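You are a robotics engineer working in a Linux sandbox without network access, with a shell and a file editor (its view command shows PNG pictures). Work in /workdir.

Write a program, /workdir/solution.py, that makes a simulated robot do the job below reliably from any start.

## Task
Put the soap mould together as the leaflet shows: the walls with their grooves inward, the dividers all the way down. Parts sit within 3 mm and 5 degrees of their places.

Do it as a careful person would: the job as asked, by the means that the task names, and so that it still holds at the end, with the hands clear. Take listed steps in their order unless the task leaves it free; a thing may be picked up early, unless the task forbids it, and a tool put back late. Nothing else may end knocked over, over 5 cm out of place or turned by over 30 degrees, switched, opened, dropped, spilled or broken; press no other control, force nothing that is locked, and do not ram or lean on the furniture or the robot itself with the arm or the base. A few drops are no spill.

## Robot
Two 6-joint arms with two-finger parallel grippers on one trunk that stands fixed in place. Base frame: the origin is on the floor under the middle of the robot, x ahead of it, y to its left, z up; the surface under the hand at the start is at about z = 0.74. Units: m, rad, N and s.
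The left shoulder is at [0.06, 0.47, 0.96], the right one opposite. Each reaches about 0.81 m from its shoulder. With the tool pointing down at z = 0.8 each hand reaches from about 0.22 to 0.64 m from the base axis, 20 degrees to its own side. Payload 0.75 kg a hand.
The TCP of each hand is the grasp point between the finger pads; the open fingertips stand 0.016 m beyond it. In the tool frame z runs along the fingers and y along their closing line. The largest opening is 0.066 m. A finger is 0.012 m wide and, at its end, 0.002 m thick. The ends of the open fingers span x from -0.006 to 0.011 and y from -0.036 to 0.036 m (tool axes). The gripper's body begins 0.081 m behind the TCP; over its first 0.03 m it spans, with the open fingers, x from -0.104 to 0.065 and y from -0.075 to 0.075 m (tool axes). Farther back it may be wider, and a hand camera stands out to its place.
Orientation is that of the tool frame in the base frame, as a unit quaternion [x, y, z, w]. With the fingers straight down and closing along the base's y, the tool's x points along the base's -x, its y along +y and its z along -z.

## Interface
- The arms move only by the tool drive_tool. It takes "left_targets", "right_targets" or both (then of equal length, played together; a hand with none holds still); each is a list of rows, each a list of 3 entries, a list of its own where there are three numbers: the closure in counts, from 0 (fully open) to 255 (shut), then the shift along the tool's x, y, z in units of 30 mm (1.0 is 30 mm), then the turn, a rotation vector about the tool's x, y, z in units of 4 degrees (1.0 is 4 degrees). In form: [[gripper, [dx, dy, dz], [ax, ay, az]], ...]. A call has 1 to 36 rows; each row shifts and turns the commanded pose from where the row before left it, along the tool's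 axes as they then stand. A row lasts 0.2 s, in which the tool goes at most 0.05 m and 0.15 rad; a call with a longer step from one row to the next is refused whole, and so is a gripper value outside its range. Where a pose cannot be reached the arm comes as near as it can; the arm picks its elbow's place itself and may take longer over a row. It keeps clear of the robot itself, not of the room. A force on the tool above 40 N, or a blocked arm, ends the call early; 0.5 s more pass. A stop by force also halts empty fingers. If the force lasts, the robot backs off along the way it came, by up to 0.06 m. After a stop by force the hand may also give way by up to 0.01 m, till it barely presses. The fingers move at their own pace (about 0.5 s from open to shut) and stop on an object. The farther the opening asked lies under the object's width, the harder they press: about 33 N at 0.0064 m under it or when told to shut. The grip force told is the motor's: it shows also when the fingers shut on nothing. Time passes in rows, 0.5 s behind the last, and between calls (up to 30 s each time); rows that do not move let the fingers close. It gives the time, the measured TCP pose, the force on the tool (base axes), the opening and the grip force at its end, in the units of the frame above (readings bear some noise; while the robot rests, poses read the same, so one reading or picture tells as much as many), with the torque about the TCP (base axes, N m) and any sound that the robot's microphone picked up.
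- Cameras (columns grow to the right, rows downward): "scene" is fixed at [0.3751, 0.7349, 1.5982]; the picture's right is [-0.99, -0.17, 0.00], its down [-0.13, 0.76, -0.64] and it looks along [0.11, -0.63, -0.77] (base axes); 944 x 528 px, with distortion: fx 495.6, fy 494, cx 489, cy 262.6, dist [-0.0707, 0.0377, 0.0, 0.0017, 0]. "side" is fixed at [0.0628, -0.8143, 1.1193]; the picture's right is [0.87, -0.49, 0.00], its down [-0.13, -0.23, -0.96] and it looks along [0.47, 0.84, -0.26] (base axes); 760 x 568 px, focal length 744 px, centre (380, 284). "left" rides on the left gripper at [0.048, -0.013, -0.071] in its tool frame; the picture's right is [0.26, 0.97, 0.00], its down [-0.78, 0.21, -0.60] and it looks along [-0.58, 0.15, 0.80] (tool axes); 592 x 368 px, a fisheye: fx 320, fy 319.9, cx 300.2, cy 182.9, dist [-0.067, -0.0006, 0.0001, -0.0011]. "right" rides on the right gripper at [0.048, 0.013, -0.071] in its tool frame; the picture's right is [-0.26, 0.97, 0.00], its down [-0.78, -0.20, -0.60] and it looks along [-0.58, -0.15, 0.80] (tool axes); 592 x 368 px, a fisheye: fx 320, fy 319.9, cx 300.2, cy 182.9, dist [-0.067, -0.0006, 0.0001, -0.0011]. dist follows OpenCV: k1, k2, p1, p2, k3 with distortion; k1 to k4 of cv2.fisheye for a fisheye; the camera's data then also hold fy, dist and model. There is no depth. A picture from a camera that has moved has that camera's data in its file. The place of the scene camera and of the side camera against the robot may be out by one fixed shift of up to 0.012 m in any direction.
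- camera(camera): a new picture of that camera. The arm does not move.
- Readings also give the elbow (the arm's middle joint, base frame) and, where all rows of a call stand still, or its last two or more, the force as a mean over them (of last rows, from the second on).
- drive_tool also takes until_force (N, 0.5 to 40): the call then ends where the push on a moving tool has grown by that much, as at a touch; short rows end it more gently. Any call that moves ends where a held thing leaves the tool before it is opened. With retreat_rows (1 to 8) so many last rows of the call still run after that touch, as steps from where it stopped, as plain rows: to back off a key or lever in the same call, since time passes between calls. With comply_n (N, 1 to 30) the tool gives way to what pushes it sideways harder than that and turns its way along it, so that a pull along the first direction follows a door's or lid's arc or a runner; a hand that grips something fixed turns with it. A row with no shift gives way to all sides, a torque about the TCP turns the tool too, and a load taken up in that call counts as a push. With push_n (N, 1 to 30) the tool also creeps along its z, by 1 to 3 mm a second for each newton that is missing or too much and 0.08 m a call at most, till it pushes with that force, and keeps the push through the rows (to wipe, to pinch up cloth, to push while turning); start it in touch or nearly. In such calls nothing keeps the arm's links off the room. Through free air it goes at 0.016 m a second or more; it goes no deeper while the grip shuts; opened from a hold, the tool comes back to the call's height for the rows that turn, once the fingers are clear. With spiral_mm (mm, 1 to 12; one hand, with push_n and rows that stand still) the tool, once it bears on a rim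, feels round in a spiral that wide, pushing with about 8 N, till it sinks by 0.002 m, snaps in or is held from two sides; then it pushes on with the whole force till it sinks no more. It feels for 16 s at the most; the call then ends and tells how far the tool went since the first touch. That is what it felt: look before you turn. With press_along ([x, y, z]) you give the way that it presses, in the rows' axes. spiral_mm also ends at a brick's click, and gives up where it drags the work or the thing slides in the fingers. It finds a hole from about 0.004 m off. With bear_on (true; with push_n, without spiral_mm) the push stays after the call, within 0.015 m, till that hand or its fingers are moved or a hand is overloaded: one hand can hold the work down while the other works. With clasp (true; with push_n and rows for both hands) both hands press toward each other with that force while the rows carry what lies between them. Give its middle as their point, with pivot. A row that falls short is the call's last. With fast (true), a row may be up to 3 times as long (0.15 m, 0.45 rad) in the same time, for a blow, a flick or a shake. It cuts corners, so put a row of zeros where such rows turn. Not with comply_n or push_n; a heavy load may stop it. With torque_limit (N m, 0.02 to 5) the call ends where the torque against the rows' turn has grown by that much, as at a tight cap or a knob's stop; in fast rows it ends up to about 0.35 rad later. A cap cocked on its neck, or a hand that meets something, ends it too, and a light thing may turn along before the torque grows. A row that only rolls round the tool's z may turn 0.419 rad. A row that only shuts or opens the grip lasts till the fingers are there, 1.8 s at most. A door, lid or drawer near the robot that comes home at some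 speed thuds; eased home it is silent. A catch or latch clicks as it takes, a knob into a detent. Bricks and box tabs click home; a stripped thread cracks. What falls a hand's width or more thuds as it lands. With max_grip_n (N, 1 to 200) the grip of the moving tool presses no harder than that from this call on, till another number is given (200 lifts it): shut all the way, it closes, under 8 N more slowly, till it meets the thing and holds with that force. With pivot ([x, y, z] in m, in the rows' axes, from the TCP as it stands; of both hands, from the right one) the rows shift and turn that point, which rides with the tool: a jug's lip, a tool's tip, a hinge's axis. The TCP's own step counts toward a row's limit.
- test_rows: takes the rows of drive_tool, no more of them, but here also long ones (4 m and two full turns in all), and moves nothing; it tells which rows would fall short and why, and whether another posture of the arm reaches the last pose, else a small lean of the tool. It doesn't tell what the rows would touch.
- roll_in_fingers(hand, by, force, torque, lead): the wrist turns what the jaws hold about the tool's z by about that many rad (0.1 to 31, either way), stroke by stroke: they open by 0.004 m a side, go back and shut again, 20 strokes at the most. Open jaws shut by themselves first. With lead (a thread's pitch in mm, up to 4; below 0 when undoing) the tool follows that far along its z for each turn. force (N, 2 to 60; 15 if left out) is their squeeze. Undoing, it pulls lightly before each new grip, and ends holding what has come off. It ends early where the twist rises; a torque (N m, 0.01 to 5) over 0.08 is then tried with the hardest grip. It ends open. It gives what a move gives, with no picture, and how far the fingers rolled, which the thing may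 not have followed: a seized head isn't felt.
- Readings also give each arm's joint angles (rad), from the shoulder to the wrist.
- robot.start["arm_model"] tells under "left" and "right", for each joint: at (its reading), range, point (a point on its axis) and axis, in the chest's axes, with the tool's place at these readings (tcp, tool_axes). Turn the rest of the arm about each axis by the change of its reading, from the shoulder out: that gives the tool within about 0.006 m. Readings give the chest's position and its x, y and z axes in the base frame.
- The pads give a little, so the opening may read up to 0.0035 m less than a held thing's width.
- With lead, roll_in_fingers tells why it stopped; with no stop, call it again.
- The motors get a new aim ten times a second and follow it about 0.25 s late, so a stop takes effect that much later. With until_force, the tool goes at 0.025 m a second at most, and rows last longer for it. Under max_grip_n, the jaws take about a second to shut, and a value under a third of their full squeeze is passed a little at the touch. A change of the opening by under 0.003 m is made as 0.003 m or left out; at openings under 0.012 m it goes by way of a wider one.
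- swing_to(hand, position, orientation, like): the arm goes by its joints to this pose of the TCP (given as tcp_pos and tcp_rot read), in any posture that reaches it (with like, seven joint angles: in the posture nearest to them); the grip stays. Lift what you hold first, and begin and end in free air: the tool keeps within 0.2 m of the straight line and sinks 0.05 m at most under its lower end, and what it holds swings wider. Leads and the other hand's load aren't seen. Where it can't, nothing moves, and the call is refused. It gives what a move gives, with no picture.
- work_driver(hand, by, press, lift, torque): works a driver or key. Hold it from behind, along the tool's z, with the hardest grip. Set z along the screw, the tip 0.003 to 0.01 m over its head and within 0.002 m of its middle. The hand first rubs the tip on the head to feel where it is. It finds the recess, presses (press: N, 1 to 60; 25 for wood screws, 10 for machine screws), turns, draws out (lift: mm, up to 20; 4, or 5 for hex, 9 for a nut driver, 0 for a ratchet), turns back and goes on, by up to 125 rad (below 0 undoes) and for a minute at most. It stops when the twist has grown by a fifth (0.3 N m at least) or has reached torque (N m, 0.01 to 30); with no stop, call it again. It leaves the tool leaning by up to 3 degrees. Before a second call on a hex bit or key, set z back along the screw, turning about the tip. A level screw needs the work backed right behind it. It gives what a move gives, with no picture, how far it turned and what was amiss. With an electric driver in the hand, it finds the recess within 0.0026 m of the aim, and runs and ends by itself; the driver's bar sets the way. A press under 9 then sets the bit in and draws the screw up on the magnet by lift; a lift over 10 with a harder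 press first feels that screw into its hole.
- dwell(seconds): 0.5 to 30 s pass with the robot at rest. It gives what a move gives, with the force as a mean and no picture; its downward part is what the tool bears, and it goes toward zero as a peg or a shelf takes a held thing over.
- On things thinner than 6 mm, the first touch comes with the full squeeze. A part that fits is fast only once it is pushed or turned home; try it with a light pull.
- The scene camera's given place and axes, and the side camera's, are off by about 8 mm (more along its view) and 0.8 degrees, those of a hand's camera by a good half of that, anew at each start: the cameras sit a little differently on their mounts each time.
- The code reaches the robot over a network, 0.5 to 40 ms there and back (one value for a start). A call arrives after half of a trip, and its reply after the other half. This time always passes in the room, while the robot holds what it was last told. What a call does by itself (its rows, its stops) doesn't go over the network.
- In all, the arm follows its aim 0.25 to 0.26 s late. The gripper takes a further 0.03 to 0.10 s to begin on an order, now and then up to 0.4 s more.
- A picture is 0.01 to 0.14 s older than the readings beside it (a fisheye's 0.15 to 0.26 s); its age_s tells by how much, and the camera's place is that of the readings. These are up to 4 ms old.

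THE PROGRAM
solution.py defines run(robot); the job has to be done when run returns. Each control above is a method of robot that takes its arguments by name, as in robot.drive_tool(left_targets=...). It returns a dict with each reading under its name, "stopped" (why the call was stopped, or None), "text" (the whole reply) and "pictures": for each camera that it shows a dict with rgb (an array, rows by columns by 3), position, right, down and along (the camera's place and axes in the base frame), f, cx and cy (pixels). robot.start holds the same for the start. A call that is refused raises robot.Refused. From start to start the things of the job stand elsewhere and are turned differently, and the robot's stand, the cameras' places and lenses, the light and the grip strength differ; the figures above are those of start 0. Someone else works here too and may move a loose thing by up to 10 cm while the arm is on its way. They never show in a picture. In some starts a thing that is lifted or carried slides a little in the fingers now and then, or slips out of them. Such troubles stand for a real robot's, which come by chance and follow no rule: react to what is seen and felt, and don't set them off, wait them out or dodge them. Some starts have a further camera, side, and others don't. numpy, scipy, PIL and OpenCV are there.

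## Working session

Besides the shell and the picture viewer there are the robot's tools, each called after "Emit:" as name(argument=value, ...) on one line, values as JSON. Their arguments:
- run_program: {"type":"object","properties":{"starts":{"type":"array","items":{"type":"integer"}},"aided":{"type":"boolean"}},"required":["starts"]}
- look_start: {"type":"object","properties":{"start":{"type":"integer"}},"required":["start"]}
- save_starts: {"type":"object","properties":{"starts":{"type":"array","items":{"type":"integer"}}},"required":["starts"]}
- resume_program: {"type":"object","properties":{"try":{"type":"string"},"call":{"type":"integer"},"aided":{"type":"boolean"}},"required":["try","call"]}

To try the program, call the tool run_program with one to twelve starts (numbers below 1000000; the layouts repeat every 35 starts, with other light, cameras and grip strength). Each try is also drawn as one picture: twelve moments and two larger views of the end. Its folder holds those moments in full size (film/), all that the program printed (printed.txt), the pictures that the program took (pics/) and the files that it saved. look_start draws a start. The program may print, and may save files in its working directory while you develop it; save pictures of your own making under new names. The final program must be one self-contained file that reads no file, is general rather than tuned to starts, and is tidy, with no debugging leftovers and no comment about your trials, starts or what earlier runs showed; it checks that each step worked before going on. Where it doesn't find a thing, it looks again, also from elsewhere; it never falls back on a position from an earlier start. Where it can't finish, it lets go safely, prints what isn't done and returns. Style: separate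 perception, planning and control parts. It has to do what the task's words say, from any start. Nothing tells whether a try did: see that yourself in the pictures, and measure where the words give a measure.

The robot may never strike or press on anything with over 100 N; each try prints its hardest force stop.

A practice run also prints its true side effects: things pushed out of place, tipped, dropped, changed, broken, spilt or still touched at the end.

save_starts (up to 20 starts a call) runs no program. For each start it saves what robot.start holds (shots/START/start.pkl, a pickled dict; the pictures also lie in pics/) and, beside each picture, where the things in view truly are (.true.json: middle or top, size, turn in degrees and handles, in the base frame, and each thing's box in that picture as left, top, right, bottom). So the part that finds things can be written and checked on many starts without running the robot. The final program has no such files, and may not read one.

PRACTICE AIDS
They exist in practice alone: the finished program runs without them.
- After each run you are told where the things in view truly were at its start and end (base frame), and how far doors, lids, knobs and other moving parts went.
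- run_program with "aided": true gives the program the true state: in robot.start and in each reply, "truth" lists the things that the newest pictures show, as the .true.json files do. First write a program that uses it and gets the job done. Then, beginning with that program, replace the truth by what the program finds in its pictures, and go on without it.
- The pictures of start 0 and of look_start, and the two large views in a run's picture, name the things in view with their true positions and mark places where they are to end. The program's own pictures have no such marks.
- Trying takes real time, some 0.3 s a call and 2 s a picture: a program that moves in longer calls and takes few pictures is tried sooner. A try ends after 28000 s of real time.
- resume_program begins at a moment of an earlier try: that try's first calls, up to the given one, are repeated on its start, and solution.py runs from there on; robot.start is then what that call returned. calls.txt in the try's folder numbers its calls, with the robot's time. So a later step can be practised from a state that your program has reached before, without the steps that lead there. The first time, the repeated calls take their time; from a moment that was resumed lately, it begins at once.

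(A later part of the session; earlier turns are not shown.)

View /workdir/v/a.png

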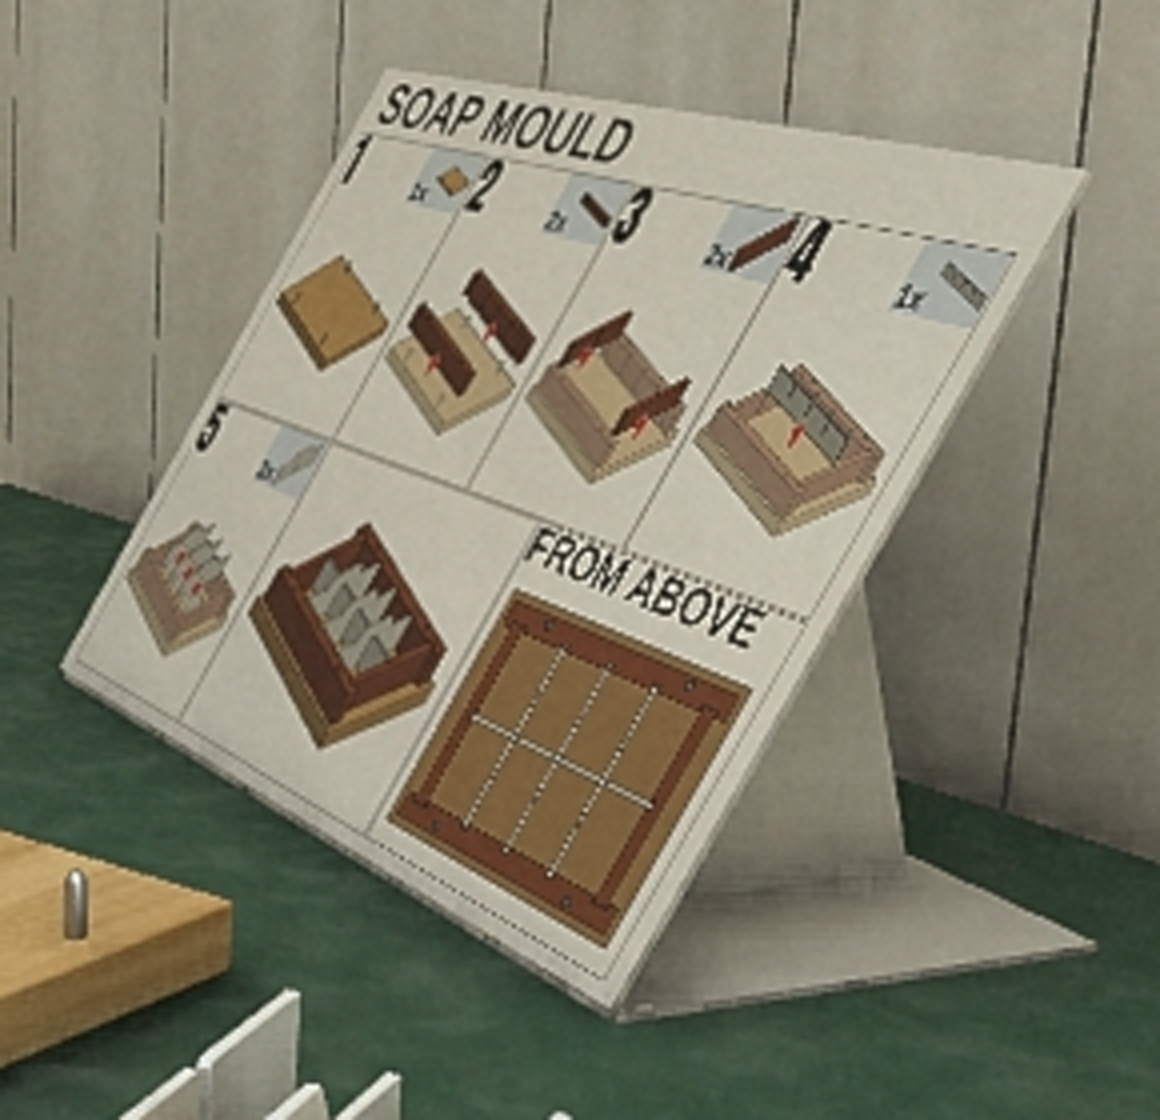

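View /workdir/v/b.png

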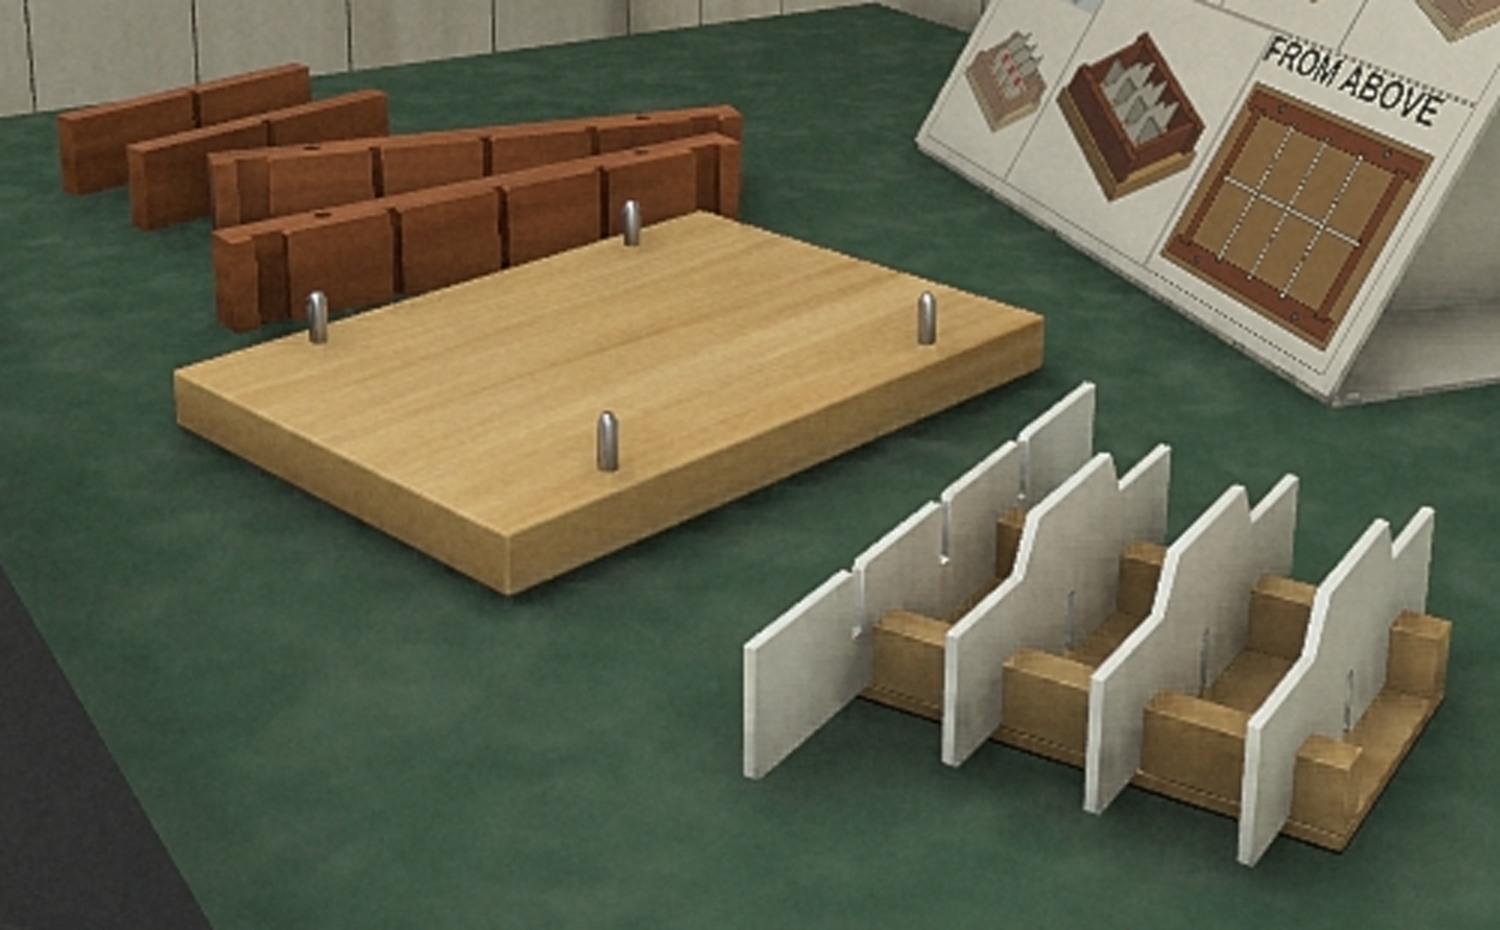

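```bash
cd /workdir; python3 -c "
import json,glob,pickle
import numpy as np
for s in range(35):
    th={}
    L=[]
    for f in sorted(glob.glob(f'shots/{s}/pics/*.true.json')):
        for t in json.load(open(f))['things']:
            th[(t['name'],tuple(t['centre']))]=t
    d=pickle.load(open(f'shots/{s}/start.pkl','rb'))
    o=f'{s:2d} '
    for n,a in (('soap mould base','B'),('long side wall','L'),('short end wall','S'),('divider rack','R')):
        for k,t in th.items():
            if k[0]==n: o+=f\"{a}({t['centre'][0]:.2f},{t['centre'][1]:+.2f},{t['yaw']:+4.0f}) \"
    print(o, set(tuple(t['size']) for t in th.values()).__len__(), set(t['foot_top_z'][0] for t in th.values()), len(th), 'side' in d['pictures'])
print()
for s in range(35):
    d=pickle.load(open(f'shots/{s}/start.pkl','rb'))
    p=d['pictures']
    print(s, p['scene']['position'], p['scene']['f'], p['scene']['rgb'].shape,p['scene'].get('model'), p['left']['f'],p['left']['rgb'].shape, p['left'].get('model'), p['right']['f'], d['left_tcp_pos'], d['right_tcp_pos'], d['chest position'], d['arm_model']['left']['point'][0])
"
python3 -c "
import pickle,cv2,numpy as np
for k in range(3):
    ims=[]
    for s in range(12*k,12*k+12):
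        if s>34: ims.append(np.zeros((360,640,3),np.uint8)); continue
        d=pickle.load(open(f'shots/{s}/start.pkl','rb'))
        im=cv2.resize(d['pictures']['scene']['rgb'][:,:,::-1],(640,360),interpolation=cv2.INTER_AREA)
        cv2.putText(im,str(s),(5,25),0,1,(0,255,255),2)
        ims.append(im)
    cv2.imwrite(f'v/m{k}.png',np.vstack([np.hstack(ims[3*i:3*i+3]) for i in range(4)]))
"
```

```text
 0 B(0.48,-0.01,-165) L(0.51,+0.17,  +6) L(0.54,+0.26, -11) S(0.43,+0.43, +17) S(0.45,+0.35, +17) R(0.51,-0.31, -63)  6 {0.74, 0.746} 10 True
 1 B(0.49,-0.14,  +5) L(0.53,+0.07,-165) L(0.52,+0.15,  +3) S(0.53,+0.23,-171) S(0.45,+0.37, +80) R(0.49,-0.45, -74)  6 {0.74, 0.746} 10 True
 2 B(0.55,-0.06,+172) L(0.53,+0.21,  +9) L(0.58,+0.39,  -3) S(0.57,+0.33,  +1) S(0.43,+0.52,  +2) R(0.53,-0.34, -75)  6 {0.74, 0.746} 10 True
 3 B(0.51,-0.01, +22) L(0.66,+0.24,  -4) L(0.59,+0.31,  -3) S(0.61,+0.38,-177) S(0.58,+0.49, -29) R(0.60,-0.35, -71)  6 {0.74, 0.746} 10 True
 4 B(0.52,-0.08,+162) L(0.60,+0.13,  +5) L(0.49,+0.19,  +0) S(0.46,+0.27, +30) S(0.44,+0.43,+141) R(0.53,-0.42, -69)  6 {0.74, 0.746} 10 True
 5 B(0.58,-0.14, +99) L(0.55,+0.07,  +3) L(0.54,+0.18,  -4) S(0.50,+0.34, -99) S(0.58,+0.37, -77)  5 {0.74, 0.746} 9 True
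 6 B(0.48,-0.03,+166) L(0.50,+0.18,  -4) L(0.62,+0.25,  -5) S(0.63,+0.30,  +2) S(0.42,+0.34,-161) R(0.45,-0.29, -97)  6 {0.74, 0.746} 10 True
 7 B(0.58,-0.15,-171) L(0.52,+0.04, -12) L(0.63,+0.17,+177) S(0.60,+0.24,+171) S(0.61,+0.39,-150) R(0.52,-0.44,-123)  6 {0.74, 0.746} 10 True
 8 B(0.53,+0.06,  +4) L(0.67,+0.25, +18) L(0.55,+0.37,-180) S(0.54,+0.47,  -2) S(0.63,+0.42,  -9) R(0.47,-0.24, -89)  6 {0.74, 0.746} 10 True
 9 B(0.49,-0.02, -16) L(0.55,+0.18,  +0) L(0.57,+0.24,  -3) S(0.48,+0.29,  -9) S(0.45,+0.42, -35) R(0.47,-0.39, -56)  6 {0.74, 0.746} 10 True
10 B(0.48,-0.05,-143) L(0.56,+0.17,  +2) L(0.44,+0.27,-171) S(0.71,+0.31,-141) S(0.49,+0.46,+136) R(0.50,-0.38, -64)  6 {0.74, 0.746} 10 True
11 B(0.49,-0.05, -33) L(0.56,+0.16,  +1) L(0.57,+0.20,  +2) S(0.67,+0.31,+149) S(0.46,+0.46,-135) R(0.50,-0.37, -85)  6 {0.74, 0.746} 10 True
12 B(0.48,-0.17,+178) L(0.44,+0.08,+143) L(0.60,+0.21,-180) S(0.51,+0.25,  +0) S(0.52,+0.37, +50) R(0.46,-0.42,-103)  6 {0.74, 0.746} 10 True
13 B(0.53,+0.01, -39) L(0.61,+0.23,  -2) L(0.49,+0.28,  +2) S(0.55,+0.35, +12) S(0.72,+0.45,-114)  5 {0.74, 0.746} 9 True
14 B(0.45,+0.00, +15) L(0.64,+0.21,  -3) L(0.60,+0.28,  -1) S(0.42,+0.36,  -4) S(0.61,+0.41,  +7)  5 {0.74, 0.746} 9 True
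15 B(0.53,+0.02,+174) L(0.52,+0.23,+179) L(0.49,+0.30,  +3) S(0.63,+0.38,  +1) S(0.56,+0.50, -80) R(0.50,-0.30,-116)  6 {0.74, 0.746} 10 True
16 B(0.53,-0.03,-166) L(0.64,+0.19,-177) L(0.57,+0.24,  +0) S(0.56,+0.32, -16) S(0.54,+0.15,  -3)  5 {0.74, 0.746} 9 True
17 B(0.53,-0.06, +33) L(0.68,+0.16,  -5) L(0.35,+0.24,+177) S(0.47,+0.34,+144) S(0.64,+0.44, +64) R(0.55,-0.34, -85)  6 {0.74, 0.746} 10 True
18 B(0.60,-0.09, +14) L(0.46,+0.11,  -3) L(0.52,+0.18,  +1) S(0.51,+0.23,  +9) S(0.53,+0.36,  +2)  5 {0.74, 0.746} 9 True
19 B(0.51,-0.04,-179) L(0.46,+0.12,  -7) L(0.58,+0.25,  -5) S(0.43,+0.34, +27) S(0.70,+0.40,  -9)  5 {0.74, 0.746} 9 True
20 B(0.42,-0.09,+114) L(0.59,+0.13,-177) L(0.56,+0.21,  -5) S(0.38,+0.27,+179) S(0.42,+0.33, -16) R(0.54,-0.40, -88)  6 {0.74, 0.746} 10 True
21 B(0.53,-0.06,-169) L(0.62,+0.15,-172) L(0.48,+0.28,+179) S(0.44,+0.36,+162) S(0.51,+0.45,  +6) R(0.56,-0.34,-100)  6 {0.74, 0.746} 10 True
22 B(0.48,-0.06,+172) L(0.49,+0.17,+161) L(0.61,+0.28,  +2) S(0.41,+0.38,+155) S(0.73,+0.35,+169) R(0.54,-0.34, -65)  6 {0.74, 0.746} 10 True
23 B(0.55,-0.15,+169) L(0.40,+0.06,+168) L(0.56,+0.18,  -3) S(0.47,+0.24,-166) S(0.49,+0.38, -83) R(0.47,-0.42, -90)  6 {0.74, 0.746} 10 True
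24 B(0.44,+0.05,-174) L(0.47,-0.11,+179) L(0.64,+0.27,+173) S(0.56,+0.36,  +2) S(0.60,+0.45, +20) R(0.45,-0.26,-111)  6 {0.74, 0.746} 10 True
25 B(0.56,-0.04,-172) L(0.63,+0.15,  +1) L(0.49,+0.24,  -1) S(0.61,+0.30, +11) S(0.35,+0.35,+162)  5 {0.74, 0.746} 9 True
26 B(0.44,+0.04,-111) L(0.53,+0.28,  +4) L(0.64,+0.35,  +0) S(0.38,+0.42, -30) S(0.71,+0.43,-155) R(0.48,-0.30,-106)  6 {0.74, 0.746} 10 True
27 B(0.49,-0.02,  -8) L(0.47,+0.27,+179) L(0.57,+0.32,  -2) S(0.66,+0.45,+169) S(0.47,+0.54, -30) R(0.48,-0.29, -66)  6 {0.74, 0.746} 10 True
28 B(0.44,-0.10,-169) L(0.58,+0.29,+176) L(0.58,+0.22,  -2) S(0.55,+0.12,+147) S(0.49,+0.43,+119) R(0.57,-0.38, -76)  6 {0.74, 0.746} 10 True
29 B(0.45,-0.01, +13) L(0.53,+0.18,+177) L(0.53,+0.26,  +4) S(0.51,+0.30,  +1) S(0.39,+0.41, -35) R(0.53,-0.27,-110)  6 {0.74, 0.746} 10 True
30 B(0.57,-0.05,-126) L(0.55,+0.19,  -5) L(0.52,+0.26,+177) S(0.61,+0.31,  -7) S(0.50,+0.45,-164)  5 {0.74, 0.746} 9 True
31 B(0.54,-0.04,+174) L(0.47,+0.18, -23) L(0.49,+0.43,+172) S(0.51,+0.29,  +4) S(0.55,+0.35,+168) R(0.47,-0.32, -80)  6 {0.74, 0.746} 10 True
32 B(0.54,-0.10, +43) L(0.56,+0.16, +13) L(0.60,+0.24,  +5) S(0.54,+0.31, +10) S(0.62,+0.40,-158) R(0.55,-0.45,-101)  6 {0.74, 0.746} 10 True
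33 B(0.59,-0.04,+155) L(0.54,+0.18, -10) L(0.47,+0.30,-177) S(0.49,+0.47,+160) S(0.40,+0.38,  -7) R(0.42,-0.35,-112)  6 {0.74, 0.746} 10 True
34 B(0.43,-0.05, -69) L(0.57,+0.17,  +0) L(0.54,+0.24,  +5) S(0.46,+0.31,+170) S(0.51,+0.42,+176) R(0.46,-0.37, -96)  6 {0.74, 0.746} 10 True

0 [0.3751 0.7349 1.5982] 495.6 (528, 944, 3) radial 320.0 (368, 592, 3) fisheye 320.0 [0.3228, 0.1457, 1.013] [0.2614, -0.1255, 1.0735] [-0.0001, 0.0001, 0.9598] [0.06, 0.47, -0.048]
1 [ 0.4683 -0.7085  1.6112] 424.2 (528, 944, 3) radial 320.0 (368, 592, 3) fisheye 320.0 [0.3484, 0.0639, 0.9868] [0.3476, -0.2329, 1.0472] [0.0, -0.0003, 0.96] [0.06, 0.47, -0.0481]
2 [ 0.1953 -0.4496  1.7162] 475.3 (528, 944, 3) radial 320.0 (368, 592, 3) fisheye 320.0 [0.3906, 0.1492, 0.9611] [0.334, -0.117, 1.0163] [0.0001, -0.0, 0.96] [0.06, 0.47, -0.048]
3 [0.3221 0.8485 1.6985] 541.9 (528, 944, 3) radial 320.0 (368, 592, 3) fisheye 320.0 [0.3195, 0.7267, 1.0653] [0.3249, -0.1413, 1.021] [-0.0, 0.0001, 0.9601] [0.06, 0.47, -0.048]
4 [ 0.4582 -0.7717  1.5394] 451.9 (528, 944, 3) radial 320.0 (368, 592, 3) fisheye 320.0 [0.3378, 0.1053, 1.0081] [0.3193, -0.153, 1.0381] [-0.0001, 0.0001, 0.9601] [0.06, 0.47, -0.048]
5 [0.3592 0.7479 1.4364] 482.8 (528, 944, 3) radial 320.0 (368, 592, 3) fisheye 320.0 [0.2796, 0.0754, 1.0516] [0.3106, -0.1702, 1.0702] [0.0, -0.0001, 0.96] [0.06, 0.47, -0.048]
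6 [0.3401 0.6393 1.5559] 522.8 (528, 944, 3) radial 320.0 (368, 592, 3) fisheye 320.0 [0.2752, 0.0916, 1.0645] [0.3268, -0.1365, 1.0593] [-0.0001, -0.0, 0.96] [0.06, 0.47, -0.0481]
7 [0.4364 0.6412 1.5594] 440.4 (528, 944, 3) radial 320.0 (368, 592, 3) fisheye 320.0 [0.3409, 0.0974, 1.0042] [0.3679, -0.2882, 0.9847] [0.0002, -0.0001, 0.9598] [0.06, 0.47, -0.048]
8 [ 0.3238 -0.9026  1.6917] 670.9 (528, 944, 3) radial 320.0 (368, 592, 3) fisheye 320.0 [0.366, 0.2567, 0.9855] [0.3488, -0.0589, 0.9607] [-0.0001, -0.0001, 0.9599] [0.06, 0.47, -0.0481]
9 [-0.5925 -0.962   1.8552] 670.9 (528, 944, 3) radial 320.0 (368, 592, 3) fisheye 320.0 [0.3239, 0.1436, 1.0226] [0.3768, -0.1816, 1.0149] [0.0001, 0.0, 0.9602] [0.06, 0.47, -0.048]
10 [ 0.2873 -0.7712  1.4255] 493.9 (528, 944, 3) radial 320.0 (368, 592, 3) fisheye 320.0 [0.3403, 0.0986, 1.0067] [0.3036, -0.1822, 1.0902] [0.0002, 0.0001, 0.9598] [0.06, 0.47, -0.048]
11 [0.1553 0.8072 1.3803] 507.7 (528, 944, 3) radial 320.0 (368, 592, 3) fisheye 320.0 [0.3295, 0.1307, 1.0527] [0.3205, -0.1506, 1.0346] [0.0001, -0.0, 0.96] [0.06, 0.47, -0.0481]
12 [ 0.3463 -0.6322  1.623 ] 425.6 (528, 944, 3) radial 320.0 (368, 592, 3) fisheye 320.0 [0.3412, 0.0953, 0.9926] [0.3629, -0.2946, 1.0525] [0.0001, 0.0001, 0.9601] [0.06, 0.47, -0.048]
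13 [ 0.1686 -0.7054  1.3986] 543.3 (528, 944, 3) radial 320.0 (368, 592, 3) fisheye 320.0 [0.3757, 0.1842, 0.9845] [0.3351, -0.115, 1.0454] [0.0001, -0.0001, 0.9599] [0.06, 0.47, -0.048]
14 [ 0.2071 -0.7614  1.3844] 572.6 (528, 944, 3) radial 320.0 (368, 592, 3) fisheye 320.0 [0.3699, 0.196, 1.0076] [0.276, -0.0897, 1.075] [-0.0, -0.0, 0.9599] [0.06, 0.47, -0.048]
15 [ 0.2885 -0.4688  1.6481] 430.6 (528, 944, 3) radial 320.0 (368, 592, 3) fisheye 320.0 [0.297, 0.1934, 1.0898] [0.3267, -0.1357, 0.9976] [-0.0, -0.0, 0.9599] [0.06, 0.47, -0.0481]
16 [ 0.4316 -0.7124  1.4781] 484.4 (528, 944, 3) radial 320.0 (368, 592, 3) fisheye 320.0 [0.3337, 0.1193, 1.0486] [0.306, -0.1785, 1.0914] [-0.0, -0.0001, 0.96] [0.06, 0.47, -0.048]
17 [ 0.2446 -0.5237  1.6118] 453.6 (528, 944, 3) radial 320.0 (368, 592, 3) fisheye 320.0 [0.3757, 0.1832, 0.9873] [0.3642, -0.2059, 1.0535] [0.0003, -0.0, 0.9599] [0.06, 0.47, -0.048]
18 [0.4201 0.603  1.5959] 490.0 (528, 944, 3) radial 320.0 (368, 592, 3) fisheye 320.0 [0.3983, 0.1264, 0.9598] [0.3245, -0.1417, 1.0409] [-0.0001, 0.0001, 0.96] [0.06, 0.47, -0.048]
19 [0.3601 0.5597 1.6625] 486.3 (528, 944, 3) radial 320.0 (368, 592, 3) fisheye 320.0 [0.3231, 0.1452, 1.0271] [0.3282, -0.1328, 1.0507] [-0.0001, 0.0, 0.96] [0.06, 0.47, -0.048]
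20 [0.2626 0.5576 1.5863] 468.5 (528, 944, 3) radial 320.0 (368, 592, 3) fisheye 320.0 [0.2867, 0.0475, 1.0521] [0.3531, -0.2239, 1.072] [0.0002, -0.0001, 0.9601] [0.06, 0.47, -0.0481]
21 [0.2849 0.7578 1.4417] 499.5 (528, 944, 3) radial 320.0 (368, 592, 3) fisheye 320.0 [0.3137, 0.1646, 1.0744] [0.3156, -0.1605, 1.0301] [0.0001, -0.0002, 0.9599] [0.06, 0.47, -0.048]
22 [0.2791 0.7981 1.3975] 527.8 (528, 944, 3) radial 320.0 (368, 592, 3) fisheye 320.0 [0.3357, 0.1123, 0.9925] [0.3608, -0.2123, 1.0398] [-0.0001, 0.0001, 0.9598] [0.06, 0.47, -0.0481]
23 [ 0.444  -0.7281  1.566 ] 436.4 (528, 944, 3) radial 320.0 (368, 592, 3) fisheye 320.0 [0.3405, 0.0979, 1.0357] [0.367, -0.2002, 0.9888] [0.0001, 0.0001, 0.9599] [0.06, 0.47, -0.048]
24 [-0.0333 -0.8085  1.6142] 670.9 (528, 944, 3) radial 320.0 (368, 592, 3) fisheye 320.0 [0.3443, 0.2378, 1.0138] [0.2845, -0.0568, 1.0485] [0.0001, 0.0, 0.9599] [0.06, 0.47, -0.048]
25 [ 0.149  -0.8119  1.6997] 670.9 (528, 944, 3) radial 320.0 (368, 592, 3) fisheye 320.0 [0.3362, 0.1126, 1.0323] [0.319, -0.7261, 1.0506] [-0.0, 0.0001, 0.9599] [0.06, 0.47, -0.0481]
26 [-0.4512 -0.7874  2.1349] 670.9 (528, 944, 3) radial 320.0 (368, 592, 3) fisheye 320.0 [0.4119, 0.2713, 1.0477] [0.2765, -0.0879, 1.0859] [0.0, -0.0, 0.9599] [0.06, 0.47, -0.048]
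27 [ 0.3781 -0.7016  1.4324] 482.6 (528, 944, 3) radial 320.0 (368, 592, 3) fisheye 320.0 [0.3138, 0.1645, 1.0709] [0.3422, -0.0908, 1.0064] [0.0001, 0.0, 0.9599] [0.06, 0.47, -0.048]
28 [ 0.4964 -0.756   1.5174] 466.2 (528, 944, 3) radial 320.0 (368, 592, 3) fisheye 320.0 [0.3927, 0.1446, 0.9606] [0.3168, -0.1585, 1.0361] [0.0, -0.0, 0.9601] [0.06, 0.47, -0.0481]
29 [ 0.4466 -0.5748  1.5733] 564.2 (528, 944, 3) radial 320.0 (368, 592, 3) fisheye 320.0 [0.3921, 0.2176, 0.989] [0.2788, -0.0809, 1.0653] [-0.0001, -0.0002, 0.96] [0.06, 0.47, -0.048]
30 [0.3263 0.5136 1.7269] 417.0 (528, 944, 3) radial 320.0 (368, 592, 3) fisheye 320.0 [0.3845, 0.164, 0.9613] [0.3295, -0.1306, 1.0594] [-0.0001, -0.0, 0.9601] [0.06, 0.47, -0.048]
31 [ 0.2725 -0.869   1.7977] 664.7 (528, 944, 3) radial 320.0 (368, 592, 3) fisheye 320.0 [0.3814, 0.1721, 0.9957] [0.3639, -0.206, 1.012] [-0.0, 0.0001, 0.9601] [0.06, 0.47, -0.0481]
32 [ 0.1938 -0.8497  1.8856] 588.0 (528, 944, 3) radial 320.0 (368, 592, 3) fisheye 320.0 [0.278, 0.0845, 1.0534] [0.3803, -0.2631, 1.0702] [0.0, -0.0001, 0.9601] [0.06, 0.47, -0.048]
33 [ 0.1073 -0.8124  1.8275] 611.7 (528, 944, 3) radial 320.0 (368, 592, 3) fisheye 320.0 [0.323, 0.1463, 1.0468] [0.3158, -0.1608, 1.0345] [0.0001, -0.0001, 0.96] [0.06, 0.47, -0.048]
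34 [ 0.0643 -0.7404  1.8783] 628.7 (528, 944, 3) radial 320.0 (368, 592, 3) fisheye 320.0 [0.3218, 0.1479, 1.0484] [0.3788, -0.1764, 0.9922] [0.0001, 0.0001, 0.96] [0.06, 0.47, -0.048]
```

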